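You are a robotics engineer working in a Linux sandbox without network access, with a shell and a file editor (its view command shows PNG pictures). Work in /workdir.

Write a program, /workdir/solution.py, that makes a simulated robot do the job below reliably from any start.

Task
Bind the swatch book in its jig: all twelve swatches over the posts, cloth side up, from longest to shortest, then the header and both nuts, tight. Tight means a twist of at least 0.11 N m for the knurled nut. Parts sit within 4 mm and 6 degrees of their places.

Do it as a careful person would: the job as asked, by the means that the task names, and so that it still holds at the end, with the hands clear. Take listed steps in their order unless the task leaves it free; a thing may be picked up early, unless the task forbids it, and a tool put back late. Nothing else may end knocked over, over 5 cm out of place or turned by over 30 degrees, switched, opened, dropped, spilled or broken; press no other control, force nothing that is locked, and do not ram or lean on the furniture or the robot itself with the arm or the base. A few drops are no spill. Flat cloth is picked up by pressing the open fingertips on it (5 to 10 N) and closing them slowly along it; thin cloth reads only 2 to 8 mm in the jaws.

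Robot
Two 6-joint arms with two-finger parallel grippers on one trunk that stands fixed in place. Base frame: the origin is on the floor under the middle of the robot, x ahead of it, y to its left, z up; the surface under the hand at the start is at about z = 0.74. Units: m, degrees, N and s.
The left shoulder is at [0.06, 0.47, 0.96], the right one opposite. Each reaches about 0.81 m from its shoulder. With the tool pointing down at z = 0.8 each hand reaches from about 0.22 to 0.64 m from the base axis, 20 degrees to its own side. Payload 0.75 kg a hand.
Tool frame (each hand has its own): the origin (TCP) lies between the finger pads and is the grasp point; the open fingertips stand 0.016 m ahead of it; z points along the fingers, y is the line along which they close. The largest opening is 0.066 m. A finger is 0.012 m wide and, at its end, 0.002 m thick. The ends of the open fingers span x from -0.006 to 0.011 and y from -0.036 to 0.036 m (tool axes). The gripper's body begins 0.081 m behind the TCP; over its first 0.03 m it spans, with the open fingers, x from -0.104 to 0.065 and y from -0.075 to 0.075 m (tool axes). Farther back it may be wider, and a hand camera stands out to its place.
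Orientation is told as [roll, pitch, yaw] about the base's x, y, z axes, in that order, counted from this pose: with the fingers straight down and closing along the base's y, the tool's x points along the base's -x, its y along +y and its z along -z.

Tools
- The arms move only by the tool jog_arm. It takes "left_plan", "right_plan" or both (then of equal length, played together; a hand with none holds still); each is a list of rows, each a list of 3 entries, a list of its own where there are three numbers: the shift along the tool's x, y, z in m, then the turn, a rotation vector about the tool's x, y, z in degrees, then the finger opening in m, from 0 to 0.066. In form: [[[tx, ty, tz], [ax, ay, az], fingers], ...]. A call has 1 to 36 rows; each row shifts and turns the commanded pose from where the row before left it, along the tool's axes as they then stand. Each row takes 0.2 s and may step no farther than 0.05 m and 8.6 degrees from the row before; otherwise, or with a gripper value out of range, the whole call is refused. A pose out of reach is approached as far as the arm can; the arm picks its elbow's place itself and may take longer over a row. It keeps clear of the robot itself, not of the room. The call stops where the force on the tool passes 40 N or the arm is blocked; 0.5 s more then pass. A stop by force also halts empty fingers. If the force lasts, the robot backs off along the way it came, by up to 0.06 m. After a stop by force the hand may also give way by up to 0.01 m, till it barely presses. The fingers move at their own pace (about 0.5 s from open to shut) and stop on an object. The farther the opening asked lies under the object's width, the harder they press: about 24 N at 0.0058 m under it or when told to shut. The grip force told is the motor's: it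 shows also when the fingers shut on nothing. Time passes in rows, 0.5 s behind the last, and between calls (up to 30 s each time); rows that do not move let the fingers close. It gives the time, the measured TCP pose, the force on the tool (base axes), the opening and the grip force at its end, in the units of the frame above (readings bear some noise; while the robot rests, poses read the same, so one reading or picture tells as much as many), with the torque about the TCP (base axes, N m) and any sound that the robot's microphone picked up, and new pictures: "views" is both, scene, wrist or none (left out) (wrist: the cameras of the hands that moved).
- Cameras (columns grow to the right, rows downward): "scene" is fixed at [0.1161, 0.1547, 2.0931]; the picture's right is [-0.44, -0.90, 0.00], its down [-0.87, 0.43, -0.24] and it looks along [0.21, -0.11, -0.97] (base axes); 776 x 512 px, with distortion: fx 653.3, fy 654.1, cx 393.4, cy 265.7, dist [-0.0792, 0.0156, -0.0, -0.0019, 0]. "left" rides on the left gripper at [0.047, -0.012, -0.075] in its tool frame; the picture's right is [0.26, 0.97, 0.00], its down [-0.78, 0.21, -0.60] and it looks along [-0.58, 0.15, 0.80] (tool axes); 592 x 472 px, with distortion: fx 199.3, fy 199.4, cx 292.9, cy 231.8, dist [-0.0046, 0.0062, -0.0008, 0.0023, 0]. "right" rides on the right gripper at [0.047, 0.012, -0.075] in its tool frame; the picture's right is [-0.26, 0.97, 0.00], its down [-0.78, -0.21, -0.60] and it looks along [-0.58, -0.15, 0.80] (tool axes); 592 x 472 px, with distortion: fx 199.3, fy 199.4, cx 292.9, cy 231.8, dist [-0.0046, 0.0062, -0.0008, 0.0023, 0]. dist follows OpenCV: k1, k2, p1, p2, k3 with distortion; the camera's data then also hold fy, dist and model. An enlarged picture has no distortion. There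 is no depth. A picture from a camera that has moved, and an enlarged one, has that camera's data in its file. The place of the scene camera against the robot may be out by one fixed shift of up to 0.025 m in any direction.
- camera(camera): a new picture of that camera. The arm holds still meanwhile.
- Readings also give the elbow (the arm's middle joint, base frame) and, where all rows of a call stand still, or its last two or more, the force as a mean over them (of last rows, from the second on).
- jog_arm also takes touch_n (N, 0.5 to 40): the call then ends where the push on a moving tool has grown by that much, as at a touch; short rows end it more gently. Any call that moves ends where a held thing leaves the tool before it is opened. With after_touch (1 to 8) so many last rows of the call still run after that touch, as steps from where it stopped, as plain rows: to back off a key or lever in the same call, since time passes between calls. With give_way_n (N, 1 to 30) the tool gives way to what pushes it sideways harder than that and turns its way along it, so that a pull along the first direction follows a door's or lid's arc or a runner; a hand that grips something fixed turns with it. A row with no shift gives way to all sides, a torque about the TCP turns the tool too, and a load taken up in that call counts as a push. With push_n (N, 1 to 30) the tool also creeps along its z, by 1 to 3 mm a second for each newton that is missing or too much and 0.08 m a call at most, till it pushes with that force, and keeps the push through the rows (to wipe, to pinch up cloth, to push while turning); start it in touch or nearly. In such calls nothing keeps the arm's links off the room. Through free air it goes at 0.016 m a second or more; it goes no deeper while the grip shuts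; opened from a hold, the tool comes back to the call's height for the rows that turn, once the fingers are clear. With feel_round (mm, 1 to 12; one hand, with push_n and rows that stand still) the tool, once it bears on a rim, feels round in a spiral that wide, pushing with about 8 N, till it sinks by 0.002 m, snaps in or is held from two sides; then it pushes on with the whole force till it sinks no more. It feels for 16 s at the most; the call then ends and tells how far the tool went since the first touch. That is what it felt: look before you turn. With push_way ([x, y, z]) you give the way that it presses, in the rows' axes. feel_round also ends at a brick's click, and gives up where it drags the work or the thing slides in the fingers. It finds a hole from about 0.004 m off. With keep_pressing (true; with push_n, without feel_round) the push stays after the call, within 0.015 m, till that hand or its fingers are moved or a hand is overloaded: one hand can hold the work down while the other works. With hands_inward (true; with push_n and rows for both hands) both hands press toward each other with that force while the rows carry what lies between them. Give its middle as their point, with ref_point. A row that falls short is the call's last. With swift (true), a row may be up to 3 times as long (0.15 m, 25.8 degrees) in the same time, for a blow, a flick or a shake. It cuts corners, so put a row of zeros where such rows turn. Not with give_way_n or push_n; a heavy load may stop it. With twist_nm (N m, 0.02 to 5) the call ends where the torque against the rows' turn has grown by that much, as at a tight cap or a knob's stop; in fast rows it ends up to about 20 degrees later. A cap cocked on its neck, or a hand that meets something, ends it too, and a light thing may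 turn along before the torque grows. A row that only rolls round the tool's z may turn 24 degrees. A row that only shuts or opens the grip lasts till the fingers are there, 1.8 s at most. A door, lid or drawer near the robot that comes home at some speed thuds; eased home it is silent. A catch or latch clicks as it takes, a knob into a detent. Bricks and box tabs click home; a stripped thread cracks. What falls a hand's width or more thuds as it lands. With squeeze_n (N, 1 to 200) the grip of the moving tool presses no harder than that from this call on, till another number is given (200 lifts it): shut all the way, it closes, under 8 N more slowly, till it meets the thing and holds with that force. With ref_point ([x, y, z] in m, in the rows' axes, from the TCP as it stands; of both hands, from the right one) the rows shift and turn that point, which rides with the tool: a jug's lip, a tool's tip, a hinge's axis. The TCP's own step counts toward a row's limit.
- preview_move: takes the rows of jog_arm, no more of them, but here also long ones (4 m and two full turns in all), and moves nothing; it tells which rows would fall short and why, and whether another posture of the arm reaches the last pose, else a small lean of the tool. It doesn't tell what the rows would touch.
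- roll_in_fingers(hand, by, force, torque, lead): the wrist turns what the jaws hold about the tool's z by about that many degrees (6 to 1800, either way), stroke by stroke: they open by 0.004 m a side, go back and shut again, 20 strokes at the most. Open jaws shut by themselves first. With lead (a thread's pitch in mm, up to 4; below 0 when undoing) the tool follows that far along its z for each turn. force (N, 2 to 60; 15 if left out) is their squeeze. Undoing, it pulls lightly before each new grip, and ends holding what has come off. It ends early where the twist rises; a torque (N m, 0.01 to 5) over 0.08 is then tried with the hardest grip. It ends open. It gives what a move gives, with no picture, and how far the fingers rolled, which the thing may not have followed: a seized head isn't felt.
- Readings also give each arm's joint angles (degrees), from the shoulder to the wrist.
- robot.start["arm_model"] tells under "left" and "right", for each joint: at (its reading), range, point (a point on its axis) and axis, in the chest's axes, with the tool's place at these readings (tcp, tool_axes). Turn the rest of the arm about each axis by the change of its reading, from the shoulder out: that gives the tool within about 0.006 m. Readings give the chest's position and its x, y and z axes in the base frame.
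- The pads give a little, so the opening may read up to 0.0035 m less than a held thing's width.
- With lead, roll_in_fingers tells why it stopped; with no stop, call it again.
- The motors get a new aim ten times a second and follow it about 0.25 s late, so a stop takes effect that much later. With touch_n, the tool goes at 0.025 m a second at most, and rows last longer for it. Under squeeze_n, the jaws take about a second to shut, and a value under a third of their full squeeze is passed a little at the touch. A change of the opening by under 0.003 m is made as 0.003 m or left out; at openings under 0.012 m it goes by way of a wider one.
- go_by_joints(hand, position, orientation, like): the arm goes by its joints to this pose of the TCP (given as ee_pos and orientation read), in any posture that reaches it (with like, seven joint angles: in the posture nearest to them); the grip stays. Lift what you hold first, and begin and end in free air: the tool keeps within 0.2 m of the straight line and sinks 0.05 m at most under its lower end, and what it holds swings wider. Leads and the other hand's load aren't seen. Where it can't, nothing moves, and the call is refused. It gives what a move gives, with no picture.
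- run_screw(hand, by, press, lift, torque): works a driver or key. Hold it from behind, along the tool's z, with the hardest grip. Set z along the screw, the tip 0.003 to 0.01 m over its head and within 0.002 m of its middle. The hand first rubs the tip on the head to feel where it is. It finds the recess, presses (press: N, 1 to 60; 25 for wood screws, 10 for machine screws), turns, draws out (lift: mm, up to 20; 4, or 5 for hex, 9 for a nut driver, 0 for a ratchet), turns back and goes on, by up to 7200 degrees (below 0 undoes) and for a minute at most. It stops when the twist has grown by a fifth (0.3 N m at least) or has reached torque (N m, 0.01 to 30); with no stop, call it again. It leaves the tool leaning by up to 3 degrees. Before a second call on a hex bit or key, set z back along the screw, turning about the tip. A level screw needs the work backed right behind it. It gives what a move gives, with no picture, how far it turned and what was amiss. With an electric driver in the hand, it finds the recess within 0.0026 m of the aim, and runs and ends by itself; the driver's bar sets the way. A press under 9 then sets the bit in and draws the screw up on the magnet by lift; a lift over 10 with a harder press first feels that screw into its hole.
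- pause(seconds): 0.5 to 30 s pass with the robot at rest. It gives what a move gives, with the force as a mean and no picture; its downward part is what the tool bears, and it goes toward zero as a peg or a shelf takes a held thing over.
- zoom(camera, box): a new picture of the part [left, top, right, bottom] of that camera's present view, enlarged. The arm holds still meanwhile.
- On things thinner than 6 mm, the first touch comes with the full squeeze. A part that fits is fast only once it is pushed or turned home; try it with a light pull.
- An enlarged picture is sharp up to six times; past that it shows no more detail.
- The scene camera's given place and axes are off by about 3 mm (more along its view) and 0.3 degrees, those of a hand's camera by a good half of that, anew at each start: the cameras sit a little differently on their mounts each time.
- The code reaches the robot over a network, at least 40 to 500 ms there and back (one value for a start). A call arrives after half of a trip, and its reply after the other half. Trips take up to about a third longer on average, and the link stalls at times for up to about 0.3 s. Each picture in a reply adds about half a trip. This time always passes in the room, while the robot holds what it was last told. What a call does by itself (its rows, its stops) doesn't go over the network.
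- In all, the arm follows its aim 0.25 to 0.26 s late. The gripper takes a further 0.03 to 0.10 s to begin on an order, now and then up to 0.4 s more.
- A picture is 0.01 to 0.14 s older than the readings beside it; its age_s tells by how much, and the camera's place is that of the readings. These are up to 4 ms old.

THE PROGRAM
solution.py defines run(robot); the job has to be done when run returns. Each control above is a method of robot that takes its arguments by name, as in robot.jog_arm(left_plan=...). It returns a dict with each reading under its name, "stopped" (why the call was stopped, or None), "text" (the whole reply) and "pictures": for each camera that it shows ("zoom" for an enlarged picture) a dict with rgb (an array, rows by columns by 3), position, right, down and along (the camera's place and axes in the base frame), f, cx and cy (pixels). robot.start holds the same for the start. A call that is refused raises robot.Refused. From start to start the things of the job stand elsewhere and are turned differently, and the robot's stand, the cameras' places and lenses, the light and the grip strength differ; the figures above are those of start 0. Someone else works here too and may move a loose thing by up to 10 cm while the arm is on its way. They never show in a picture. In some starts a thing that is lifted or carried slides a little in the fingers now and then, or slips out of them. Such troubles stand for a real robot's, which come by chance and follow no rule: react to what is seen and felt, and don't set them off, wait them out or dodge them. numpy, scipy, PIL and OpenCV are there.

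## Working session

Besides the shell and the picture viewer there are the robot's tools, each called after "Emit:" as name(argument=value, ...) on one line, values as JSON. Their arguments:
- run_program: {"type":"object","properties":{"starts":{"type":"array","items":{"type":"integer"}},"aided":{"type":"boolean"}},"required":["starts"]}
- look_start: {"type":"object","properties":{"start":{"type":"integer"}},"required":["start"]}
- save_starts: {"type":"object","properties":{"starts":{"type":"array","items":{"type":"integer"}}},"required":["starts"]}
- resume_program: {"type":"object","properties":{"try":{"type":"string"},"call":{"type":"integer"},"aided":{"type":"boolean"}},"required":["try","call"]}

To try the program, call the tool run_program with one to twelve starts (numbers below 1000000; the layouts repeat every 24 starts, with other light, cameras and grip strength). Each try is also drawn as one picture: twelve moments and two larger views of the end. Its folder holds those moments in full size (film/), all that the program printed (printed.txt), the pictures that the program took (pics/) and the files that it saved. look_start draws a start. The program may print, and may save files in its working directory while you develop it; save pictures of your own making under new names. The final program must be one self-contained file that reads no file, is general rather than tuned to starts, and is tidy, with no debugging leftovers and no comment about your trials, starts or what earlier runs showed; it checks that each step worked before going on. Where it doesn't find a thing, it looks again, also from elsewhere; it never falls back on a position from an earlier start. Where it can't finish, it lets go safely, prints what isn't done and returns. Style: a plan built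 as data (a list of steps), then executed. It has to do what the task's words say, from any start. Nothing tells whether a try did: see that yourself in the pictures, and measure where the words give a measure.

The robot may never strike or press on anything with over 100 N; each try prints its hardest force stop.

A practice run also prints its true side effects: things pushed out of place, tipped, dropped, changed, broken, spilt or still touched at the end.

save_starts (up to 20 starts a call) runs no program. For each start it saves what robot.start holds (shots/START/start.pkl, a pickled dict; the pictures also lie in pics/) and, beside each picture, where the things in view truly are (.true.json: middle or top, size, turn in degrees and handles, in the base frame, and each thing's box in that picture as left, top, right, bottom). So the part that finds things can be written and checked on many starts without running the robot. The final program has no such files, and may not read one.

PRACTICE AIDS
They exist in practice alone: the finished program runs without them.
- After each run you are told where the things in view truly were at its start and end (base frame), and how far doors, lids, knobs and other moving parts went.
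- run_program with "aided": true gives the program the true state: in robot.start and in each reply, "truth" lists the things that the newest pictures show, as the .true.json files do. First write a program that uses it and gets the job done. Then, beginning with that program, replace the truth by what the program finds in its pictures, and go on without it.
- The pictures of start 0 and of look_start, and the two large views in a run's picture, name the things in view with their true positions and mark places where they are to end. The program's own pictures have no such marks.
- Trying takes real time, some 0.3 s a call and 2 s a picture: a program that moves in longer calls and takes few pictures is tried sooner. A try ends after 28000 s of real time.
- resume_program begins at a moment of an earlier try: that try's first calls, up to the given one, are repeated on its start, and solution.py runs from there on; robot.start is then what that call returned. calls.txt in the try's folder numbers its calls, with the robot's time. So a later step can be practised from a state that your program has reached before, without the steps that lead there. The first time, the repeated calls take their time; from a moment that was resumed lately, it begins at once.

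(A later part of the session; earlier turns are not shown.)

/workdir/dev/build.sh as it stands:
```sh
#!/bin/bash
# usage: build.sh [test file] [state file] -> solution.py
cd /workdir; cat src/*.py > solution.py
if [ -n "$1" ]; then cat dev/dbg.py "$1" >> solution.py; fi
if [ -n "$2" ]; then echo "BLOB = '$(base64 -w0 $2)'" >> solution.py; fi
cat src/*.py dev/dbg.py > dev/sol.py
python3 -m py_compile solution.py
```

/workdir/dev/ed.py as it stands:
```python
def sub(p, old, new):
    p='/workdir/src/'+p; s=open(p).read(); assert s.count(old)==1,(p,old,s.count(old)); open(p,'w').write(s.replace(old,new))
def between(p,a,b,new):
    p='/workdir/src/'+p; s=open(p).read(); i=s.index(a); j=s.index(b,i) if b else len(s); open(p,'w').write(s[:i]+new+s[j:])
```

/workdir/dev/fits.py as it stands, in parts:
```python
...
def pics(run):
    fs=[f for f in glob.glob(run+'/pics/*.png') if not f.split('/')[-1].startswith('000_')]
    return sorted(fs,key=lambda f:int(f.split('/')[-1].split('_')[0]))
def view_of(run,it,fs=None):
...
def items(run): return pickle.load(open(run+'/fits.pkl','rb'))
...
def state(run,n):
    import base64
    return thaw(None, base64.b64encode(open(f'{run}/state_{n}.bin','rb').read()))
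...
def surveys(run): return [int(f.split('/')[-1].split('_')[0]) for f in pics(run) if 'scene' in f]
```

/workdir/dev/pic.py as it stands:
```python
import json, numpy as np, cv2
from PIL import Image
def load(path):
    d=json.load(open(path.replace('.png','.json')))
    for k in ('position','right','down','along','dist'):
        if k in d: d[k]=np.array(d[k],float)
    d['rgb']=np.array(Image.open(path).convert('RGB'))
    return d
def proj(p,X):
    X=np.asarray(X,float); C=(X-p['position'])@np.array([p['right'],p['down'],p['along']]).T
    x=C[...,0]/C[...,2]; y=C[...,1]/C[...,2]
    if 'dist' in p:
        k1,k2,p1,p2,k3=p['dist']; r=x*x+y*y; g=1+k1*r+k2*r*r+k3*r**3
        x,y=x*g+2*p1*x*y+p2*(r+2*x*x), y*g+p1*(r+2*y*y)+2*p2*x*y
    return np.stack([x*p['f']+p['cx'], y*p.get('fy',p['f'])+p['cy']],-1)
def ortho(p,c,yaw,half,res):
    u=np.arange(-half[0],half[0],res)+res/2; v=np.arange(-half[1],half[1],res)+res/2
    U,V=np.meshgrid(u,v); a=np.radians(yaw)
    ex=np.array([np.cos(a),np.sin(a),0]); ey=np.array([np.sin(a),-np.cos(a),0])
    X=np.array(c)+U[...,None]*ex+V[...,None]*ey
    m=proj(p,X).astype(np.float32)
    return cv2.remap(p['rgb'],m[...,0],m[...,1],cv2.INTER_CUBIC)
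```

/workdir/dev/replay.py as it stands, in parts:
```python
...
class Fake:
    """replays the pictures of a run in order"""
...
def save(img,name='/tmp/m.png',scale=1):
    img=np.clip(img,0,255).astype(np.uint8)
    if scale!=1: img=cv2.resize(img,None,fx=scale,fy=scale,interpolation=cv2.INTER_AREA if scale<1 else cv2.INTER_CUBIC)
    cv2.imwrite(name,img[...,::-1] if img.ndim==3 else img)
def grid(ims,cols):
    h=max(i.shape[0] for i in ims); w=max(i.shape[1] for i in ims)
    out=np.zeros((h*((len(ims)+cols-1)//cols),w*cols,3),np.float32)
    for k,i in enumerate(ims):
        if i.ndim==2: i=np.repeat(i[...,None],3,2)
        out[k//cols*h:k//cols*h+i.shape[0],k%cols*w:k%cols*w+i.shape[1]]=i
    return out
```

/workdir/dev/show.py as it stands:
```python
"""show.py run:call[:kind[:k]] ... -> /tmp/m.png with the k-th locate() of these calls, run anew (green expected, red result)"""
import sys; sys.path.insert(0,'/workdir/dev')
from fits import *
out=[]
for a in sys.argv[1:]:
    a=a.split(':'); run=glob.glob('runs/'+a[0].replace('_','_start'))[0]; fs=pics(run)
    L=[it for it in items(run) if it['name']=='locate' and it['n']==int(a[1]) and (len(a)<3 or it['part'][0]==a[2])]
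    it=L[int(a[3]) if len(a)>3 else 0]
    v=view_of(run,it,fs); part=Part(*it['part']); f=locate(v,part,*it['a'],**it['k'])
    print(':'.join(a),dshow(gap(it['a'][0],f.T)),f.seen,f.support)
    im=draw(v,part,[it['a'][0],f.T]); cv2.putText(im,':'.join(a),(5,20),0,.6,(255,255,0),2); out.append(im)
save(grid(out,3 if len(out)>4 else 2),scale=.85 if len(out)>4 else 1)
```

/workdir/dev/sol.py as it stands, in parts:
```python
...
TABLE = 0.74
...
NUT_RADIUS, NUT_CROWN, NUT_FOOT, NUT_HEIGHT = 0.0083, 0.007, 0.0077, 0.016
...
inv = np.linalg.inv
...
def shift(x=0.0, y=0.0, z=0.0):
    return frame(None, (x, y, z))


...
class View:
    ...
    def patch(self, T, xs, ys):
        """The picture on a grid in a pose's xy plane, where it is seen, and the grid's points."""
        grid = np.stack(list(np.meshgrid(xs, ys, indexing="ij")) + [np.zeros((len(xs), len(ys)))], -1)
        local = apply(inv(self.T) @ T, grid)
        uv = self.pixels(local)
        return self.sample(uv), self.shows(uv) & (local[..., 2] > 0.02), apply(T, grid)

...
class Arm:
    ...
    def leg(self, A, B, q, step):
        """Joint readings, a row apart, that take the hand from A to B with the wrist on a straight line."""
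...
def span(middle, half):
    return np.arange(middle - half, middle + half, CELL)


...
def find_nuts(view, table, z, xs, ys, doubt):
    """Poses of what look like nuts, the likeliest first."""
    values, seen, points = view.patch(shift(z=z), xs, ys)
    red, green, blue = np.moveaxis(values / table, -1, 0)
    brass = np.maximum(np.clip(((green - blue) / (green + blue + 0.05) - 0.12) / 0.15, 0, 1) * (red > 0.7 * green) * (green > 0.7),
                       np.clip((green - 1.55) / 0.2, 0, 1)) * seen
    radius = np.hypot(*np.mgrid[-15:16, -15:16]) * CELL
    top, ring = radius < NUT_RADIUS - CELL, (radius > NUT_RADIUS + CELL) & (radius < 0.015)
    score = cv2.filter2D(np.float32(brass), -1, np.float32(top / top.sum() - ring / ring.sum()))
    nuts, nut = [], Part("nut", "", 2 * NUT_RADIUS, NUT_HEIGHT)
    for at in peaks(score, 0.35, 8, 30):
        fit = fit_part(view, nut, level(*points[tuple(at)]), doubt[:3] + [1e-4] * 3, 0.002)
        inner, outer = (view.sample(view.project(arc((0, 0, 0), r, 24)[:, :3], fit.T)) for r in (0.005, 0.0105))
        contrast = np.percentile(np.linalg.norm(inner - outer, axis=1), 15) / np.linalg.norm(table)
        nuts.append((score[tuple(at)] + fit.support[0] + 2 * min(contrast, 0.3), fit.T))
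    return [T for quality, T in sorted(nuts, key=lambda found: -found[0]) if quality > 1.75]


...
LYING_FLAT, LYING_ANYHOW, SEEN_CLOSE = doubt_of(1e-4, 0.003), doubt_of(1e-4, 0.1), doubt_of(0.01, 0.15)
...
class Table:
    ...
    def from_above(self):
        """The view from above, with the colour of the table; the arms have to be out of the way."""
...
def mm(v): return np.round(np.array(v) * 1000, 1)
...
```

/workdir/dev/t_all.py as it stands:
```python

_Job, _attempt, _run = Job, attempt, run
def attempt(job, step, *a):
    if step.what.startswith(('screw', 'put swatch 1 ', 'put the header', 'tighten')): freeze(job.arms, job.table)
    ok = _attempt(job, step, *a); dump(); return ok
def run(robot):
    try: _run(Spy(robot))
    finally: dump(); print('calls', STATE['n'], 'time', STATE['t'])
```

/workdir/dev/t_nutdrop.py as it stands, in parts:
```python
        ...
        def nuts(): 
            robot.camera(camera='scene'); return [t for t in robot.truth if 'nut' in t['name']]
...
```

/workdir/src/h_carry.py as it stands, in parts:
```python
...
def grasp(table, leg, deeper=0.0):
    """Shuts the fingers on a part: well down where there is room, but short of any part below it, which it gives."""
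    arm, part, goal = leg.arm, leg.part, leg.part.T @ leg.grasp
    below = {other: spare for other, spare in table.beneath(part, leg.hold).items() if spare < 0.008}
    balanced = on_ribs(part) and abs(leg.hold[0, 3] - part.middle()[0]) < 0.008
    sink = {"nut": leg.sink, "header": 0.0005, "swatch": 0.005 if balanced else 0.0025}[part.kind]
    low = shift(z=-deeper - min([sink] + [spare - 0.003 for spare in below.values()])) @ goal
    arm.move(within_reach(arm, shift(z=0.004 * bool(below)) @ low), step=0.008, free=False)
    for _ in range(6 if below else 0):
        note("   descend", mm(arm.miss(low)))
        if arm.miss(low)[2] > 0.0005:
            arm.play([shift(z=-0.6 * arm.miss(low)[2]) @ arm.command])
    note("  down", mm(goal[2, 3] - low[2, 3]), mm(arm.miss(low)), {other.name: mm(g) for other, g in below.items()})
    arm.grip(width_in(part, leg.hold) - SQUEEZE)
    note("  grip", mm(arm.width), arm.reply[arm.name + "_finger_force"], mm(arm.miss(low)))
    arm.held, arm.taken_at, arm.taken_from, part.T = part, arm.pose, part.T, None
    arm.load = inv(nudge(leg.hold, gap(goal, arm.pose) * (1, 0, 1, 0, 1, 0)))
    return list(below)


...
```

```bash
cd /workdir && grep -v "    fit\|settle\|shown\|STEP" runs/043_start298/notes.txt | cut -c1-200
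```

```text
0 t0 ######## ROUND 0
0 t0 == LEG the left nut left cost 0.5 lean 33 [704.6 321.8 755.6] yaw 0.0 tilt [-0. -0.] 
2 t842   end 0.74 [101. 103. 105.] [ 99. 102. 104.] False
2 t842   refit the left nut [ 0.9  0.2 -0.6] [-0.  0. -0.]
4 t844   end 0.61 [ 98. 101. 104.] [ 90.  97. 103.] False
4 t844   refit the left nut [ 0.1 -0.  -0. ] [ 0.  0. -0.]
5 t845   down 3.5 [ 0.5  0.6 -1.5] {}
6 t846   grip 16.1 22.8 [-0.3 -1.7 -1.4]
8 t848   inspect [0.2 0.2 0.5] [ 0.1  0.  -0. ] at [706.  320.6 784.6] yaw -12.8 tilt [ 0.1 -0.1] depth 13.0
10 t867 DROP at [344.8 223.8 791.9]
10 t867 !!!! Stopped('forced drop')
10 t867 ######## ROUND 1
20 t873   moved the left nut True [358.1 223.9 756. ] yaw 0.0 tilt [-0. -0.]
20 t873 LIES [([0.357, 0.224, 0.748], 65.0, 90), ([0.724, -0.189, 0.748], -106.0, 0)] | SEEN [array([358.1, 223.9, 756. ]), array([ 724.1, -187.1,  756. ])]
20 t873 == LEG the left nut left cost 0.7 lean 33 [358.1 223.9 756. ] yaw 0.0 tilt [-0. -0.] 
22 t882   end -0.61 [ 5.  7. 10.] [52. 55. 58.] True
22 t882   refit the left nut [ 7.7 -1.2 -7.4] [113.2 -25.6 113.2]
22 t882 == LEG the left nut left cost 1.0 lean 54 [365.8 222.7 748.6] yaw 154.5 tilt [ 51.7 -24.6] STOP [ 344. -100.  756.] yaw 150.0 tilt [0. 0.]
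24 t888   end 0.11 [57. 59. 60.] [59. 61. 63.] False
24 t888   refit the left nut [-0.  -0.1  0.4] [-0.2  0.  -0. ]
26 t889   end 0.15 [48. 50. 51.] [49. 52. 54.] False
26 t889   refit the left nut [-0.3 -0.2  0.1] [0. 0. 0.]
27 t890   down 0.0 [-0.2  0.5 -0. ] {}
28 t892   grip 16.1 23.4 [ 0.1  0.6 -0.3]
30 t893   inspect [ 0.1 -0.2  0.7] [-0.1 -0.2  0. ] at [365.  225.2 773. ] yaw 153.7 tilt [ 51.4 -25.4] depth 10.7
32 t898   inspect [0. 0. 0.] [-0.1  0.2  0. ] at [344.1 -96.9 774.2] yaw 150.6 tilt [-0.3  0.1] depth 10.7
38 t905   end 0.45 [106. 108. 110.] [107. 109. 110.] False
38 t905   refit the left nut [0.5 0.5 0.4] [0. 0. 0.]
38 t905 == LEG the left nut left cost 0.5 lean 33 [ 343.4 -100.2  756.4] yaw 150.0 tilt [0. 0.] 
40 t910   end 0.74 [106. 107. 110.] [107. 108. 110.] False
40 t910   refit the left nut [-0.4  0.2 -0.1] [ 0.  0. -0.]
42 t912   end 0.60 [81. 83. 85.] [83. 84. 86.] False
42 t912   refit the left nut [ 0.1 -0.  -0. ] [0. 0. 0.]
43 t913   down 3.5 [ 0.3 -0.3  0.9] {}
44 t914   grip 16.2 23.1 [ 0.4 -0.6  0.9]
46 t916   inspect [1.1 0.3 0.4] [ 0.  -0.2  0. ] at [342.5 -99.  784.4] yaw -64.1 tilt [-0.1 -0.2] depth 10.5
48 t923 SOUND ['heard: thud']
48 t923 DROP at [341.3  53.7 848.6]
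48 t923 !!!! Stopped('forced drop')
48 t923 ######## ROUND 2
58 t929   moved the left nut True [336.1  58.1 756. ] yaw 0.0 tilt [-0.  0.]
58 t929 LIES [([0.335, 0.056, 0.748], 56.0, 0), ([0.724, -0.189, 0.748], -106.0, 0)] | SEEN [array([336.1,  58.1, 756. ]), array([ 724.2, -187.1,  756. ])]
58 t929 == LEG the left nut left cost 0.7 lean 30 [336.1  58.1 756. ] yaw 0.0 tilt [-0.  0.] 
60 t938   end 0.78 [152. 154. 156.] [149. 152. 154.] False
60 t938   refit the left nut [0.  0.4 0.8] [ 0.  0. -0.]
62 t940   end 0.64 [109. 111. 113.] [109. 111. 112.] False
62 t940   refit the left nut [ 0.2 -0.2 -0.1] [ 0.  0. -0.]
63 t941   down 3.5 [ 0.9 -1.3  0.3] {}
64 t942   grip 16.1 21.9 [ 0.6 -1.6  0.1]
66 t943   inspect [ 0.1  0.3 -0.5] [-0.4 -0.4  0. ] at [334.4  59.5 784.2] yaw -29.2 tilt [0.3 0.4] depth 10.7
68 t951 DROP at [332.7 112.8 820.5]
68 t951 !!!! Stopped('forced drop')
68 t951 ######## ROUND 3
78 t956   moved the left nut True [331.7 120.2 756. ] yaw 0.0 tilt [-0.  0.]
78 t956 LIES [([0.331, 0.118, 0.748], -13.0, 0), ([0.724, -0.189, 0.748], -106.0, 0)] | SEEN [array([331.7, 120.2, 756. ]), array([ 724.2, -187.1,  756. ])]
78 t956 == LEG the left nut left cost 0.8 lean 33 [331.7 120.2 756. ] yaw 0.0 tilt [-0.  0.] 
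80 t965   end 0.73 [134. 135. 138.] [131. 134. 137.] False
80 t965   refit the left nut [0.3 0.3 0.7] [ 0.  0. -0.]
82 t966   end 0.61 [119. 121. 122.] [120. 121. 122.] False
82 t966   refit the left nut [ 0.1 -0.3  0.2] [ 0.  0. -0.]
83 t968   down 3.5 [ 0.3 -0.1 -0.1] {}
84 t969   grip 16.1 19.2 [ 0.2  0.  -0.3]
86 t970   inspect [0.1 0.3 0.2] [ 0.1 -0.3 -0. ] at [332.6 119.9 787.9] yaw -22.0 tilt [-0.4  0.3] depth 11.6
88 t986 DROP at [337.2 220.2 839.8]
88 t986 !!!! Stopped('forced drop')
88 t986 ######## ROUND 4
98 t992   moved the left nut True [319.2 206.4 756. ] yaw 0.0 tilt [-0. -0.]
98 t992 LIES [([0.318, 0.203, 0.748], 16.0, 90), ([0.724, -0.189, 0.748], -106.0, 0)] | SEEN [array([319.2, 206.4, 756. ]), array([ 724.1, -187.1,  756. ])]
98 t992 == LEG the left nut left cost 0.7 lean 33 [319.2 206.4 756. ] yaw 0.0 tilt [-0. -0.] 
100 t1000   end -0.29 [18. 20. 31.] [58. 61. 66.] True
100 t1000   refit the left nut [ 0.9 -8.8 -6.7] [ 80.2 -61.5  80.2]
100 t1000 == LEG the left nut left cost 1.0 lean 40 [320.1 197.7 749.3] yaw 105.0 tilt [ 14.8 -55.3] STOP [ 344. -100.  756.] yaw 90.0 tilt [0. 0.]
102 t1007   end 0.83 [48. 49. 51.] [47. 49. 50.] False
102 t1007   refit the left nut [-0.2 -0.7  0.1] [ 1. -0.  0.]
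104 t1009   end 0.94 [44. 45. 48.] [44. 46. 48.] False
104 t1009   refit the left nut [ 0.5 -0.3  1.5] [-0.1  0.  -0. ]
105 t1010   down 0.0 [ 0.5 -1.1 -0.6] {}
106 t1011   grip 16.1 23.5 [ 0.9 -1.2 -1.1]
108 t1012   inspect [ 1.6 -0.2  2.6] [ 0.1 -0.3  0. ] at [322.1 196.9 776.5] yaw 106.0 tilt [ 15.8 -55.1] depth 11.5
110 t1018   inspect [-0.6  0.3 -3.3] [2.1 0.1 0. ] at [ 342.4 -100.2  767.8] yaw 89.6 tilt [ 2.5 -0.2] depth 8.3
116 t1025   end 0.99 [245. 247. 248.] [244. 247. 248.] False
116 t1025   refit the left nut [ 0.2 -2.   0.4] [0. 0. 0.]
116 t1025 == LEG the left nut left cost 0.5 lean 33 [346.  -99.8 756.4] yaw 90.0 tilt [0. 0.] 
118 t1034   end 0.73 [94. 95. 97.] [93. 94. 96.] False
118 t1034   refit the left nut [-1.4 -0.5 -0.3] [0. 0. 0.]
120 t1036   end 0.61 [73. 74. 76.] [73. 74. 76.] False
120 t1036   refit the left nut [ 0.1 -0.1  0.1] [0. 0. 0.]
121 t1037   down 3.5 [ 0.4 -0.5  1.2] {}
122 t1038   grip 15.8 18.3 [ 1.6 -2.5  2.7]
124 t1040   inspect [2.5 0.2 1.8] [ 0.1 -0.6 -0. ] at [ 346.9 -102.   788. ] yaw -63.2 tilt [-0.1  0.2] depth 10.1
126 t1050 SOUND ['heard: thud']
126 t1050 DROP at [364.6 150.3 843.2]
126 t1050 !!!! Stopped('forced drop')
126 t1050 ######## ROUND 5
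136 t1056   moved the left nut True [358.6 135.9 756. ] yaw -0.0 tilt [-0.  0.]
136 t1056 LIES [([0.357, 0.135, 0.748], -152.0, 90), ([0.724, -0.189, 0.748], -106.0, 0)] | SEEN [array([358.6, 135.9, 756. ]), array([ 724.1, -187.1,  756. ])]
136 t1056 == LEG the left nut left cost 0.8 lean 33 [358.6 135.9 756. ] yaw -0.0 tilt [-0.  0.] 
138 t1064   end -0.38 [11. 15. 22.] [59. 61. 63.] True
138 t1064   refit the left nut [ 3.1 -5.6 -6.8] [ 88.8 -54.2  88.8]
138 t1064 == LEG the left nut left cost 1.1 lean 54 [361.7 130.3 749.2] yaw 117.2 tilt [ 26.2 -51. ] STOP [ 344. -100.  756.] yaw 150.0 tilt [0. 0.]
140 t1071   end 0.11 [63. 65. 68.] [63. 66. 68.] False
140 t1071   refit the left nut [-0.4 -0.2  0.8] [ 0.3 -0.   0. ]
142 t1073   end 0.14 [57. 58. 60.] [58. 60. 61.] False
142 t1073   refit the left nut [-0.4  0.   0. ] [0.2 0.  0. ]
143 t1074   down 0.0 [-0.1 -0.3 -1.9] {}
144 t1075   grip 16.2 19.5 [ 0.2 -1.1 -2.2]
146 t1076   inspect [ 0.2 -0.3  0.8] [ 0.1  0.4 -0. ] at [361.3 130.2 773.3] yaw 117.8 tilt [ 26.7 -50.7] depth 9.6
148 t1081   inspect [8.5 2.4 2.1] [ 3.6 -4.7  0.3] at [333.6 -96.1 776.2] yaw 150.3 tilt [5.6 0.5] depth 10.4
150 t1084 !!!! Stopped('a pose is out of reach')
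154 t1092   inspect [-8.5 -2.5 -1.3] [-3.6  4.5  0.5] at [363.7 134.6 760.8] yaw 114.1 tilt [ 23.2 -52.2] depth 9.5
160 t1099   end 0.14 [64. 66. 67.] [64. 66. 68.] False
160 t1099   refit the left nut [-0.1  1.9 -0.3] [-0.1  0.  -0. ]
170 t1106   moved the left nut True [356.8 137.5 756. ] yaw 0.0 tilt [-0. -0.]
170 t1106 LIES [([0.356, 0.135, 0.748], -152.0, 90), ([0.724, -0.189, 0.748], -106.0, 0)] | SEEN [array([356.8, 137.5, 756. ]), array([ 724.1, -187.1,  756. ])]
170 t1106 == LEG the left nut left cost 0.8 lean 33 [356.8 137.5 756. ] yaw 0.0 tilt [-0. -0.] 
172 t1116   end -0.41 [10. 13. 19.] [58. 61. 64.] True
172 t1116   refit the left nut [ 2.8 -7.5 -7. ] [ 88.6 -54.4  88.6]
172 t1116 == LEG the left nut left cost 1.1 lean 54 [359.7 130.  749. ] yaw 116.9 tilt [ 25.9 -51.1] STOP [ 344. -100.  756.] yaw 90.0 tilt [0. 0.]
174 t1122   end 0.10 [63. 64. 65.] [59. 61. 64.] False
174 t1122   refit the left nut [-0.6 -0.7  1. ] [ 0.3 -0.   0. ]
176 t1124   end 0.15 [53. 55. 56.] [55. 58. 59.] False
176 t1124   refit the left nut [-0.   0.2  0. ] [0.1 0.  0. ]
177 t1126   down 0.0 [ 0.8 -0.1  1.4] {}
178 t1127   grip 16.1 21.9 [-0.2  0.7  0. ]
180 t1128   inspect [-0.4 -0.2  0. ] [-0.1 -0.6  0. ] at [359.6 130.9 774.6] yaw 117.3 tilt [ 26.2 -50.9] depth 10.5
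181 t1130 !!!! Stopped('stopped in row 5 (left hand): the held thing left the tool; the commanded pose is now the measured one')
193 t1138   moved the left nut True [357.6 126.2 756. ] yaw 0.0 tilt [-0.  0.]
193 t1138 LIES [([0.357, 0.124, 0.748], 154.0, 180), ([0.724, -0.189, 0.748], -106.0, 0)] | SEEN [array([357.6, 126.2, 756. ]), array([ 724.2, -187.1,  756. ])]
193 t1138 == LEG the left nut left cost 0.8 lean 33 [357.6 126.2 756. ] yaw 0.0 tilt [-0.  0.] 
195 t1147   end 0.75 [18. 22. 30.] [145. 149. 151.] True
195 t1147   refit the left nut [ -3.8   0.8 -11.3] [-180.    0.    0.]
195 t1147 == LEG the left nut right cost 0.0 lean 130 [353.8 127.1 744.7] yaw 180.0 tilt [ 0. -0.] STOP [352. 128. 748.] yaw -90.0 tilt [-0.  57.3]
198 t1157   end -0.55 [10. 13. 16.] [138. 139. 140.] True
198 t1157   refit the left nut [3.6 1.3 4.3] [ 0.  0. -0.]
200 t1159   end -0.33 [ 7. 10. 15.] [129. 131. 141.] True
200 t1159   refit the left nut [-0.1 -0.1  0. ] [ 0. -0. -0.]
201 t1160   down 0.0 [-1.8  0.4 -1.5] {}
202 t1161   grip 16.1 23.2 [-0.3  0.4 -1.3]
204 t1162   inspect [-0.7  0.3 -0.7] [-0.4  0.2  0. ] at [358.  126.  769.4] yaw 30.0 tilt [-0.3 -0.1] depth 4.1
206 t1169   inspect [-2.5 -0.1  1.1] [-0.1  1.4 -0. ] at [351.3 128.7 764.4] yaw -89.7 tilt [-0.3 57.3] depth 5.2
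212 t1176   end -0.14 [42. 49. 68.] [79. 83. 85.] True
212 t1176   refit the left nut [ 0.4 -1.  -1.1] [0.5 0.  0. ]
212 t1176 == LEG the left nut left cost 0.8 lean 54 [351.  126.9 748.4] yaw -89.5 tilt [-0.5 57.3] STOP [ 344. -100.  756.] yaw 90.0 tilt [0. 0.]
215 t1191   end 0.09 [71. 73. 74.] [69. 71. 73.] False
215 t1191   refit the left nut [-0.3 -1.1  1.9] [-0.3  0.  -0. ]
217 t1192   end 0.15 [57. 59. 62.] [54. 57. 61.] False
217 t1192   refit the left nut [ 0.2  0.  -0.2] [0.2 0.  0. ]
218 t1194   down 0.0 [-1.1  0.7 -0.9] {}
219 t1194   grip 16.2 20.6 [-0.7  0.3 -1. ]
221 t1196   inspect [ 0.2 -0.1 -0.4] [-0.6 -0.3  0. ] at [350.1 127.6 778.2] yaw -90.4 tilt [ 0.4 57.3] depth 9.1
223 t1204   inspect [ 0.4 -0.1 -0.1] [-0.   0.7 -0. ] at [341.8 -98.2 772.7] yaw 89.9 tilt [ 0.3 -0.2] depth 9.0
229 t1211   end 0.42 [69. 70. 73.] [67. 70. 74.] False
229 t1211   refit the left nut [-0.5 -0.1  0.3] [ 0.  0. -0.]
229 t1211 == LEG the left nut left cost 0.5 lean 33 [ 344.1 -100.5  756.3] yaw 90.0 tilt [0. 0.] 
231 t1216   end 0.72 [ 98. 100. 102.] [ 99. 100. 101.] False
231 t1216   refit the left nut [ 0.6 -0.6  0.1] [0. 0. 0.]
233 t1218   end 0.60 [77. 79. 80.] [78. 80. 81.] False
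233 t1218   refit the left nut [-0.2  0.  -0. ] [0. 0. 0.]
234 t1219   down 3.5 [ 0.3 -0.2  1. ] {}
235 t1220   grip 15.8 21.3 [ 0.6 -1.4  1.6]
237 t1222   inspect [1.7 0.2 0.9] [ 0.2 -0.7 -0. ] at [ 344.7 -100.8  786.4] yaw -63.3 tilt [-0.2  0.3] depth 10.4
239 t1242 SOUND ['heard: thud']
239 t1242 DROP at [364.9 221.3 858.6]
239 t1242 !!!! Stopped('forced drop')
239 t1242 ######## ROUND 6
249 t1249   moved the right nut False False
249 t1249 LIES [([0.375, 0.223, 0.748], 85.0, 90), ([0.724, -0.189, 0.748], -106.0, 0)] | SEEN [array([ 724.2, -187.1,  756. ]), None]
249 t1249 == LEG the left nut right cost 2.2 lean 45 [ 724.2 -187.1  756. ] yaw 0.0 tilt [-0.  0.] STOP [ 352. -120.  756.] yaw 90.0 tilt [0. 0.]
251 t1261   end 0.59 [94. 94. 95.] [93. 94. 95.] False
251 t1261   refit the left nut [0.4 0.1 0.3] [0. 0. 0.]
253 t1262   end 0.42 [87. 87. 88.] [86. 87. 88.] False
253 t1262   refit the left nut [0.2 0.  0.3] [0. 0. 0.]
254 t1264   down 3.5 [ 0.2 -1.9 -0.7] {}
255 t1265   grip 16.1 20.5 [ 0.6 -0.6  0.1]
257 t1266   inspect [-0.1  0.1  1.1] [-0.2 -0.3  0. ] at [ 724.2 -188.   785.6] yaw 23.0 tilt [-0.3  0.1] depth 11.1
259 t1272   inspect [-0.  -0.  -0.1] [ 0.   0.1 -0. ] at [ 354.  -117.   777.4] yaw 90.4 tilt [-0.5 -0.3] depth 11.0
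265 t1278   end 0.51 [114. 115. 116.] [115. 116. 117.] False
265 t1278   refit the left nut [ 1.9 -0.4  1. ] [0. 0. 0.]
265 t1278 == LEG the left nut left cost 0.5 lean 33 [ 352.4 -118.1  757. ] yaw 90.0 tilt [0. 0.] 
268 t1290   end 0.74 [ 99. 100. 101.] [ 98.  99. 101.] False
268 t1290   refit the left nut [-0.5 -0.1 -0.6] [0. 0. 0.]
270 t1291   end 0.60 [84. 86. 87.] [85. 87. 88.] False
270 t1291   refit the left nut [-0.  -0.3  0.1] [0. 0. 0.]
271 t1292   down 3.5 [-1.3  0.7  0. ] {}
272 t1294   grip 16.1 24.1 [-0.4 -0.   0.3]
274 t1295   inspect [1.3 0.2 0.6] [ 0.1 -0.3 -0. ] at [ 351.8 -117.2  787.2] yaw -63.4 tilt [-0.2  0.1] depth 11.3
276 t1311 DROP at [350.7 248.5 815.6]
276 t1311 !!!! Stopped('forced drop')
276 t1311 ######## ROUND 7
286 t1317   moved the left nut True [356.3 239.5 756. ] yaw 0.0 tilt [-0.  0.]
286 t1317   moved the right nut False False
286 t1317 LIES [([0.375, 0.223, 0.748], 85.0, 90), ([0.356, 0.237, 0.748], 33.0, 90)] | SEEN [array([356.3, 239.5, 756. ]), None]
286 t1317 == LEG the left nut left cost 0.7 lean 33 [356.3 239.5 756. ] yaw 0.0 tilt [-0.  0.] 
288 t1328   end 0.42 [13. 17. 24.] [58. 61. 64.] True
288 t1328   refit the left nut [ 5.3 -7.4 -8.3] [ 93.7 -49.5  93.7]
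288 t1328 == LEG the left nut left cost 1.3 lean 38 [361.6 232.2 747.7] yaw 124.3 tilt [ 32.3 -47.3] STOP [616. 160. 756.] yaw 120.0 tilt [0. 0.]
290 t1336   end 0.86 [31. 36. 43.] [30. 42. 48.] False
290 t1336   refit the left nut [1.6 0.3 0.5] [-1.6 -0.  -0. ]
292 t1338   end -0.94 [26. 32. 43.] [38. 44. 48.] False
292 t1338   refit the left nut [ 0.5 -0.2  0.7] [ 0.4 -0.   0. ]
293 t1340   down 0.0 [ 1.5 -0.5  2.5] {}
294 t1340   grip 15.8 21.4 [ 2.9 -0.8  2.5]
296 t1342   inspect [1.9 0.1 2. ] [-2.5  0.2 -0.2] at [364.8 231.1 775.8] yaw 115.0 tilt [ 24.3 -51.9] depth 10.3
298 t1347   inspect [-0.4  0.4 -3.3] [-0.6  1.2 -0. ] at [614.8 162.  768.3] yaw 119.8 tilt [-0.8  0.4] depth 7.0
304 t1354   end 0.98 [251. 253. 254.] [253. 254. 254.] False
304 t1354   refit the left nut [-1.4 -0.7  0.7] [ 0.  0. -0.]
304 t1354 == LEG the left nut left cost 0.5 lean 33 [617.3 159.1 756.7] yaw 120.0 tilt [0. 0.] 
306 t1362   end 0.74 [132. 134. 136.] [133. 135. 137.] False
306 t1362   refit the left nut [-0.2 -0.8 -0.9] [0. 0. 0.]
308 t1364   end 0.62 [117. 119. 121.] [119. 120. 121.] False
308 t1364   refit the left nut [-0.2  0.   0.1] [0. 0. 0.]
309 t1365   down 3.5 [-0.9 -0.8 -1.3] {}
310 t1366   grip 15.8 19.1 [-0.2 -0.4 -1. ]
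312 t1368   inspect [0.5 0.2 0.8] [ 0.2 -0.2 -0. ] at [618.3 159.1 785.5] yaw -25.9 tilt [0.1 0.1] depth 12.8
314 t1375 SOUND ['heard: thud']
314 t1375 DROP at [385.1 175.  847.3]
314 t1375 !!!! Stopped('forced drop')
314 t1375 ######## ROUND 8
324 t1381   moved the left nut True [386.1 163.5 756. ] yaw 0.0 tilt [0. 0.]
324 t1381   moved the right nut False False
324 t1381 LIES [([0.371, 0.22, 0.748], 85.0, 90), ([0.383, 0.161, 0.748], 16.0, 90)] | SEEN [array([386.1, 163.5, 756. ]), None]
324 t1381 == LEG the left nut left cost 0.8 lean 33 [386.1 163.5 756. ] yaw 0.0 tilt [0. 0.] 
326 t1392   end 0.26 [21. 27. 60.] [69. 71. 75.] True
326 t1392   refit the left nut [ 0.9 -8.5 -8.3] [ 81.  -60.9  81. ]
326 t1392 == LEG the left nut left cost 1.3 lean 54 [387.  155.  747.7] yaw 106.2 tilt [ 16. -55.] STOP [ 344. -100.  756.] yaw 90.0 tilt [0. 0.]
328 t1399   end 0.11 [79. 81. 83.] [76. 79. 82.] False
328 t1399   refit the left nut [0.8 0.2 0.4] [-0.8 -0.  -0. ]
330 t1401   end 0.12 [62. 63. 64.] [62. 64. 65.] False
330 t1401   refit the left nut [0.2 0.4 0.3] [0.1 0.  0. ]
331 t1402   down 0.0 [ 1.2 -1.1  0.3] {}
332 t1403   grip 16.1 19.1 [ 1.7 -2.  -0.2]
334 t1404   inspect [-0.  -0.1 -0.5] [-1.2  0.1 -0. ] at [385.5 156.5 775. ] yaw 98.1 tilt [  8.  -56.7] depth 7.0
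336 t1407   inspect [-0.  -0.1  0.1] [ 0.2 -0.1 -0. ] at [387.3 154.  769.3] yaw 105.6 tilt [ 15.4 -55.2] depth 7.1
342 t1414   end 0.15 [63. 64. 66.] [65. 66. 68.] False
342 t1414   refit the left nut [-0.4 -2.  -0.7] [ 0.5 -0.   0. ]
344 t1416   end 0.10 [75. 78. 81.] [73. 76. 82.] False
344 t1416   refit the left nut [ 0.   0.2 -0. ] [-0.  0. -0.]
346 t1418   end 0.13 [60. 62. 63.] [63. 64. 66.] False
346 t1418   refit the left nut [ 0.4 -0.2 -0.1] [ 0. -0.  0.]
347 t1419   down 0.0 [ 0.8  0.2 -0.5] {}
348 t1420   grip 15.8 22.9 [ 1.1 -0.4 -1. ]
350 t1421   inspect [-0.1 -0.   1.4] [-1.6  0.3  0. ] at [388.6 154.9 779.5] yaw 98.4 tilt [  8.4 -56.7] depth 10.5
352 t1426   inspect [-0.1 -0.   0. ] [ 0.1  0.  -0. ] at [345.7 -97.8 775.6] yaw 90.1 tilt [-0.1 -0.5] depth 10.6
358 t1433   end 0.45 [65. 67. 69.] [66. 68. 72.] False
358 t1433   refit the left nut [ 0.7 -1.   0.7] [ 0.  0. -0.]
358 t1433 == LEG the left nut left cost 0.5 lean 33 [345.  -99.3 756.7] yaw 90.0 tilt [0. 0.] 
360 t1439   end 0.74 [96. 98. 99.] [ 96.  98. 100.] False
360 t1439   refit the left nut [-0.1 -0.8 -0.2] [0. 0. 0.]
362 t1440   end 0.60 [78. 80. 81.] [79. 80. 81.] False
362 t1440   refit the left nut [ 0.1 -0.1  0.1] [0. 0. 0.]
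363 t1442   down 3.5 [ 1.1 -0.8  1.5] {}
364 t1443   grip 15.9 19.6 [ 2.  -1.   1.4]
366 t1444   inspect [1.3 0.2 0.3] [ 0.  -0.2 -0. ] at [346.7 -97.8 784.3] yaw -63.4 tilt [ 0.2 -0.6] depth 9.9
368 t1451   inspect [-0.1  0.  -0.1] [-0.1  0.1 -0. ] at [290.3  38.8 776.2] yaw 89.9 tilt [-0.2  0.5] depth 9.9
374 t1457   refit the left nut False
376 t1460   refit the left nut False
378 t1461   refit the left nut False
380 t1463   refit the left nut False
380 t1463 !!!! Trouble('the left nut is not where it was')
```

```bash
cd /workdir && grep "^\(148\|374\|376\|378\|380\) " runs/043_start298/notes.txt | cut -c1-150 | awk 'NR<=22 || /shown/'; python3 dev/show.py 043_298:148:nut:0 043_298:148:nut:1 043_298:374:nut:0 043_298:376:nut:0 043_298:378:nut:0 043_298:380:nut:0; sed -n 1,60p dev/replay.py; cat /tmp/nq.py
```

```text
148 t1081     fit the left nut 0.82 [ 0. -0. -0.] [-0.2 -0.   0. ] [0.92 0.5 ] [0.73 1.  ]
148 t1081     fit the left nut 0.75 [5.6 0.1 6.6] [-0.9  0.1 -0. ] [0.79 0.5 ] [0.68 0.86]
148 t1081     fit the left nut 0.77 [4.8 0.6 2.4] [-0.6 -4.9  0. ] [0.83 0.5 ] [0.8  0.71]
148 t1081     fit the left nut 0.77 [4.  0.8 8.4] [-0.5 -4.8 -0. ] [0.88 0.5 ] [0.76 0.79]
148 t1081     fit the left nut 1.00 [10.   2.4  0.2] [3.6 3.3 0. ] [1.  0.5] [1. 1.]
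148 t1081   inspect [8.5 2.4 2.1] [ 3.6 -4.7  0.3] at [333.6 -96.1 776.2] yaw 150.3 tilt [5.6 0.5] depth 10.4
374 t1457   shown 0.0
374 t1457   refit the left nut False
376 t1460   shown 0.0
376 t1460   refit the left nut False
378 t1461   shown 0.0
378 t1461   refit the left nut False
380 t1463   shown 0.0
380 t1463   refit the left nut False
380 t1463 !!!! Trouble('the left nut is not where it was')
380 t1463 ==== STEP clear 0
043_298:148:nut:0 [ 0. -0.  0.] [-0. -0.  0.] [0.92 0.5 ] [0.95 1.  ]
043_298:148:nut:1 [-0. -0.  6.] [ 0. -0.  0.] [0.92 0.5 ] [0.95 1.  ]
import sys, glob, json, pickle
sys.path.insert(0,'/workdir/dev')
from pic import load
from sol import *
np.set_printoptions(precision=2, suppress=True, linewidth=200)
class Fake:
    """replays the pictures of a run in order"""
    def __init__(s, run, first=1):
        s.fs=[f for f in sorted(glob.glob(run+'/pics/*.png')) if int(f.split('/')[-1].split('_')[0])>=first]; s.fs.sort(key=lambda f:int(f.split('/')[-1].split('_')[0]))
    def camera(s,camera): return {'pictures':{camera:load(s.fs.pop(0))}}
    def zoom(s,camera,box): return {'pictures':{'zoom':load(s.fs.pop(0))}}
def truth(s):
    return json.load(open(f'/workdir/shots/{s%24}/pics/000_scene.true.json'))['things']
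def true_pose(t):
    T=level(*t['centre'][:2],t['foot_top_z'][1],np.radians(t['yaw']+90))
    return T if 'nut' in t['name'] else T@shift(t['size'][1]/2-.012)
SURVEYS=sorted(glob.glob('/workdir/runs/01[01]_start*'))
def num(run): return int(run.split('start')[1].split('/')[0])
def save(img,name='/tmp/m.png',scale=1):
    img=np.clip(img,0,255).astype(np.uint8)
    if scale!=1: img=cv2.resize(img,None,fx=scale,fy=scale,interpolation=cv2.INTER_AREA if scale<1 else cv2.INTER_CUBIC)
    cv2.imwrite(name,img[...,::-1] if img.ndim==3 else img)
def grid(ims,cols):
    h=max(i.shape[0] for i in ims); w=max(i.shape[1] for i in ims)
    out=np.zeros((h*((len(ims)+cols-1)//cols),w*cols,3),np.float32)
    for k,i in enumerate(ims):
        if i.ndim==2: i=np.repeat(i[...,None],3,2)
        out[k//cols*h:k//cols*h+i.shape[0],k%cols*w:k%cols*w+i.shape[1]]=i
    return out
import sys,time; sys.path.insert(0,'/workdir/dev')
from fits import *
import sol
r='runs/041_start250'
S=sorted(int(f.split('_')[-1][:-4]) for f in glob.glob(r+'/state_*.bin'))
arms,tb=state(r,S[0]); ims=[]
import inspect as I
src=I.getsource(sol.find_nuts).replace("    return [T for","    print([(round(q,2),mm(T[:2,3])) for q,T in nuts])\n    return [T for")
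exec(src,sol.__dict__)
for k in (1,2,3):
    tb.robot=Fake(r,surveys(r)[k]); v,c=tb.from_above()
    sol.find_nuts(v,c,TABLE+NUT_HEIGHT,span(.45,.3),span(.1,.1),LYING_FLAT,2)
    ims.append(cv2.resize(v.patch(shift(z=.755),np.arange(.2,.72,0.001),np.arange(0,.25,0.001))[0][::-1,::-1],None,fx=1.5,fy=1.5))
cv2.imwrite('/tmp/m.png',np.hstack(ims)[...,::-1].clip(0,255).astype('uint8'))Traceback (most recent call last):
  File "/workdir/dev/show.py", line 8, in <module>
    it=L[int(a[3]) if len(a)>3 else 0]
       ~^^^^^^^^^^^^^^^^^^^^^^^^^^^^^^
IndexError: list index out of range
```

View /tmp/m.png

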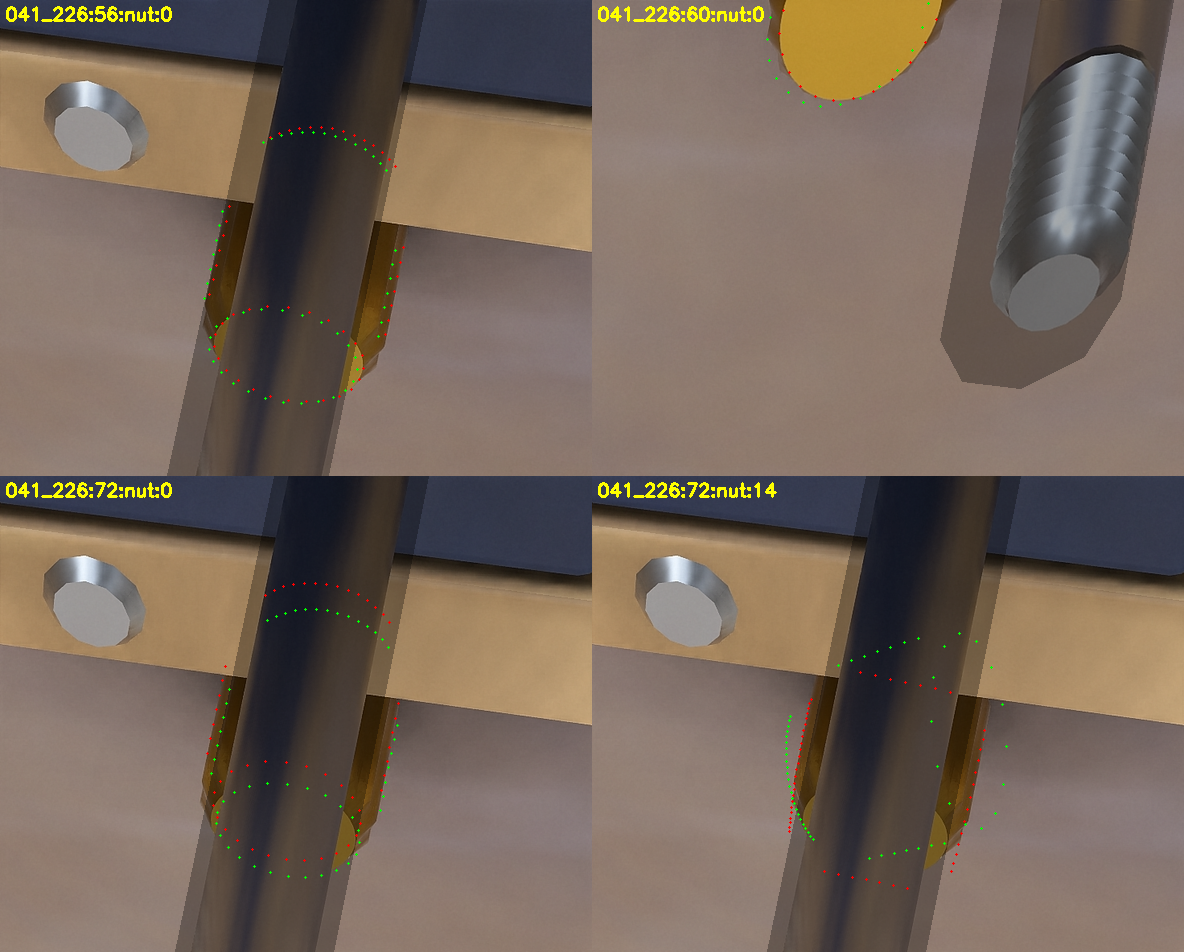

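```bash
cd /workdir && cat > /tmp/e5.py <<'E'
from ed import *
sub('h_carry.py','part, arm.pose, part.T, None','part, arm.pose, goal @ inv(leg.hold), None')
E
PYTHONPATH=dev python3 /tmp/e5.py; ls runs/043_start298/pics/*.png | head -8; python3 - <<'E'
import sys; sys.path.insert(0,'/workdir/dev')
from fits import *
r='runs/043_start298'; its=items(r); fs=pics(r)
print(len(fs),its[0]['pic'],its[0]['n'],its[-1]['pic'],its[-1]['n'], surveys(r))
L=pickle.load(open(r+'/log.pkl','rb')); print(sum(len(l[3].get('pictures') or {}) for l in L))
E
```

```text
runs/043_start298/pics/1002_zoom.png
runs/043_start298/pics/1004_zoom.png
runs/043_start298/pics/1006_zoom.png
runs/043_start298/pics/1010_zoom.png
runs/043_start298/pics/1012_zoom.png
runs/043_start298/pics/1018_zoom.png
runs/043_start298/pics/1020_zoom.png
runs/043_start298/pics/1022_zoom.png
160 1 2 154 368 [670, 709, 729, 749, 788, 822, 845, 902, 940, 978, 1045]
159
```

```bash
cd /workdir && sed -i "s/^    return sorted(fs,key=lambda f:int(f.split('\/')\[-1\].split('_')\[0\]))/    fs=sorted(fs,key=lambda f:int(f.split('\/')[-1].split('_')[0]))\n    return fs[1:] if int(fs[0].split('\/')[-1].split('_')[0])>100 else fs/" dev/fits.py && dev/build.sh dev/t_all.py && python3 dev/show.py 043_298:148:nut:0 043_298:148:nut:4 && cp /tmp/m.png /tmp/m1.png && cat > /tmp/nq.py <<'E'
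import sys,time; sys.path.insert(0,'/workdir/dev')
from fits import *
import sol
r='runs/043_start298'
arms,tb=state('runs/042_start298',605); ims=[]
import inspect as I
src=I.getsource(sol.find_nuts).replace("    return [T for","    print([(round(q,2),mm(T[:2,3])) for q,T in nuts])\n    return [T for").replace("        nuts.append(","        print('   ',mm(fit.T[:2,3]),'%.2f %.2f %.2f'%(score[tuple(at)],fit.support[0],contrast))\n        nuts.append(")
exec(src,sol.__dict__)
for k in surveys(r)[:10]:
    tb.robot=Fake(r,k); v,c=tb.from_above()
    sol.find_nuts(v,c,TABLE+NUT_HEIGHT,span(.36,.06),span(.14,.13),LYING_FLAT)
    ims.append(cv2.resize(v.patch(shift(z=.755),np.arange(.3,.42,0.001),np.arange(0.09,.27,0.001))[0][::-1,::-1],None,fx=2,fy=2))
save(grid(ims,4))
E
python3 /tmp/nq.py; python3 -c "
import cv2,numpy as np
a=cv2.imread('/tmp/m1.png');b=cv2.imread('/tmp/m.png');w=max(a.shape[1],b.shape[1])
cv2.imwrite('/tmp/m.png',np.vstack([np.pad(x,((0,0),(0,w-x.shape[1]),(0,0))) for x in (a,b)]))"
```

```text
043_298:148:nut:0 [ 0. -0. -0.] [-0.2 -0.   0. ] [0.92 0.5 ] [0.73 1.  ]
043_298:148:nut:4 [10.   2.4  0.2] [3.6 3.3 0. ] [1.  0.5] [1. 1.]
    [420.3 117.6] 0.65 0.33 0.01
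    [404.   53.3] 0.63 0.38 0.08
    [358.1 223.9] 0.61 0.71 0.24
    [401.7  88.1] 0.60 0.29 0.06
    [419.2  28.8] 0.48 0.29 0.03
[(np.float64(1.01), array([420.3, 117.6])), (np.float64(1.16), array([404. ,  53.3])), (np.float64(1.8), array([358.1, 223.9])), (np.float64(1.01), array([401.7,  88.1])), (np.float64(0.83), array([419.2,  28.8]))]
    [336.1  58.1] 0.77 1.00 0.86
    [420.3 117.6] 0.65 0.33 0.02
    [403.8  53.2] 0.64 0.42 0.07
    [401.2  89.1] 0.60 0.46 0.08
    [419.5  29.1] 0.49 0.25 0.02
[(np.float64(2.37), array([336.1,  58.1])), (np.float64(1.02), array([420.3, 117.6])), (np.float64(1.2), array([403.8,  53.2])), (np.float64(1.22), array([401.2,  89.1])), (np.float64(0.78), array([419.5,  29.1]))]
    [331.7 120.2] 0.77 1.00 0.84
    [420.3 117.6] 0.65 0.33 0.02
    [404.2  52.8] 0.64 0.33 0.08
    [399.4  89.3] 0.60 0.38 0.07
    [419.5  28.8] 0.48 0.25 0.02
[(np.float64(2.37), array([331.7, 120.2])), (np.float64(1.01), array([420.3, 117.6])), (np.float64(1.13), array([404.2,  52.8])), (np.float64(1.11), array([399.4,  89.3])), (np.float64(0.77), array([419.5,  28.8]))]
    [319.2 206.4] 0.81 0.88 0.26
    [420.3 117.7] 0.65 0.33 0.02
    [404.  53.] 0.63 0.25 0.07
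    [399.3  89.7] 0.60 0.38 0.07
    [419.4  28.9] 0.48 0.33 0.03
[(np.float64(2.21), array([319.2, 206.4])), (np.float64(1.01), array([420.3, 117.7])), (np.float64(1.03), array([404.,  53.])), (np.float64(1.12), array([399.3,  89.7])), (np.float64(0.87), array([419.4,  28.9]))]
    [358.6 135.9] 0.83 0.54 0.26
    [420.3 117.7] 0.65 0.33 0.01
    [404.   50.5] 0.63 0.33 0.08
    [399.5  88.9] 0.60 0.38 0.07
    [419.5  29.2] 0.48 0.25 0.01
[(np.float64(1.9), array([358.6, 135.9])), (np.float64(1.01), array([420.3, 117.7])), (np.float64(1.13), array([404. ,  50.5])), (np.float64(1.12), array([399.5,  88.9])), (np.float64(0.76), array([419.5,  29.2]))]
    [356.8 137.5] 0.82 0.58 0.27
    [420.3 117.7] 0.65 0.33 0.02
    [404.1  50.5] 0.64 0.33 0.08
    [399.4  89.3] 0.60 0.38 0.07
    [419.5  29.2] 0.50 0.25 0.02
[(np.float64(1.95), array([356.8, 137.5])), (np.float64(1.01), array([420.3, 117.7])), (np.float64(1.12), array([404.1,  50.5])), (np.float64(1.12), array([399.4,  89.3])), (np.float64(0.78), array([419.5,  29.2]))]
    [357.6 126.2] 0.79 1.00 0.81
    [420.3 117.6] 0.64 0.33 0.01
    [403.1  49.7] 0.63 0.46 0.08
    [400.1  89.2] 0.60 0.46 0.08
    [419.5  29. ] 0.50 0.25 0.02
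[(np.float64(2.39), array([357.6, 126.2])), (np.float64(1.0), array([420.3, 117.6])), (np.float64(1.25), array([403.1,  49.7])), (np.float64(1.22), array([400.1,  89.2])), (np.float64(0.78), array([419.5,  29. ]))]
    [420.3 117.7] 0.64 0.33 0.01
    [403.9  53.2] 0.63 0.33 0.07
    [399.4  89.5] 0.60 0.38 0.07
    [376.4 225.1] 0.56 0.62 0.23
    [419.5  29.1] 0.48 0.25 0.02
[(np.float64(1.01), array([420.3, 117.7])), (np.float64(1.1), array([403.9,  53.2])), (np.float64(1.12), array([399.4,  89.5])), (np.float64(1.65), array([376.4, 225.1])), (np.float64(0.77), array([419.5,  29.1]))]
    [356.3 239.5] 0.70 0.79 0.24
    [420.3 117.6] 0.65 0.33 0.02
    [404.2  51. ] 0.64 0.33 0.08
    [399.6  88.6] 0.60 0.33 0.07
    [378.1 224. ] 0.58 0.58 0.22
    [419.5  29.1] 0.48 0.25 0.01
[(np.float64(1.96), array([356.3, 239.5])), (np.float64(1.02), array([420.3, 117.6])), (np.float64(1.13), array([404.2,  51. ])), (np.float64(1.08), array([399.6,  88.6])), (np.float64(1.6), array([378.1, 224. ])), (np.float64(0.76), array([419.5,  29.1]))]
    [386.1 163.5] 0.76 0.58 0.24
    [420.3 117.6] 0.64 0.33 0.01
    [404.1  52.5] 0.63 0.21 0.08
    [399.4  88.3] 0.60 0.46 0.06
    [371.  222.1] 0.57 0.67 0.22
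    [419.4  28.8] 0.49 0.25 0.02
[(np.float64(1.82), array([386.1, 163.5])), (np.float64(1.0), array([420.3, 117.6])), (np.float64(1.0), array([404.1,  52.5])), (np.float64(1.18), array([399.4,  88.3])), (np.float64(1.68), array([371. , 222.1])), (np.float64(0.79), array([419.4,  28.8]))]
```

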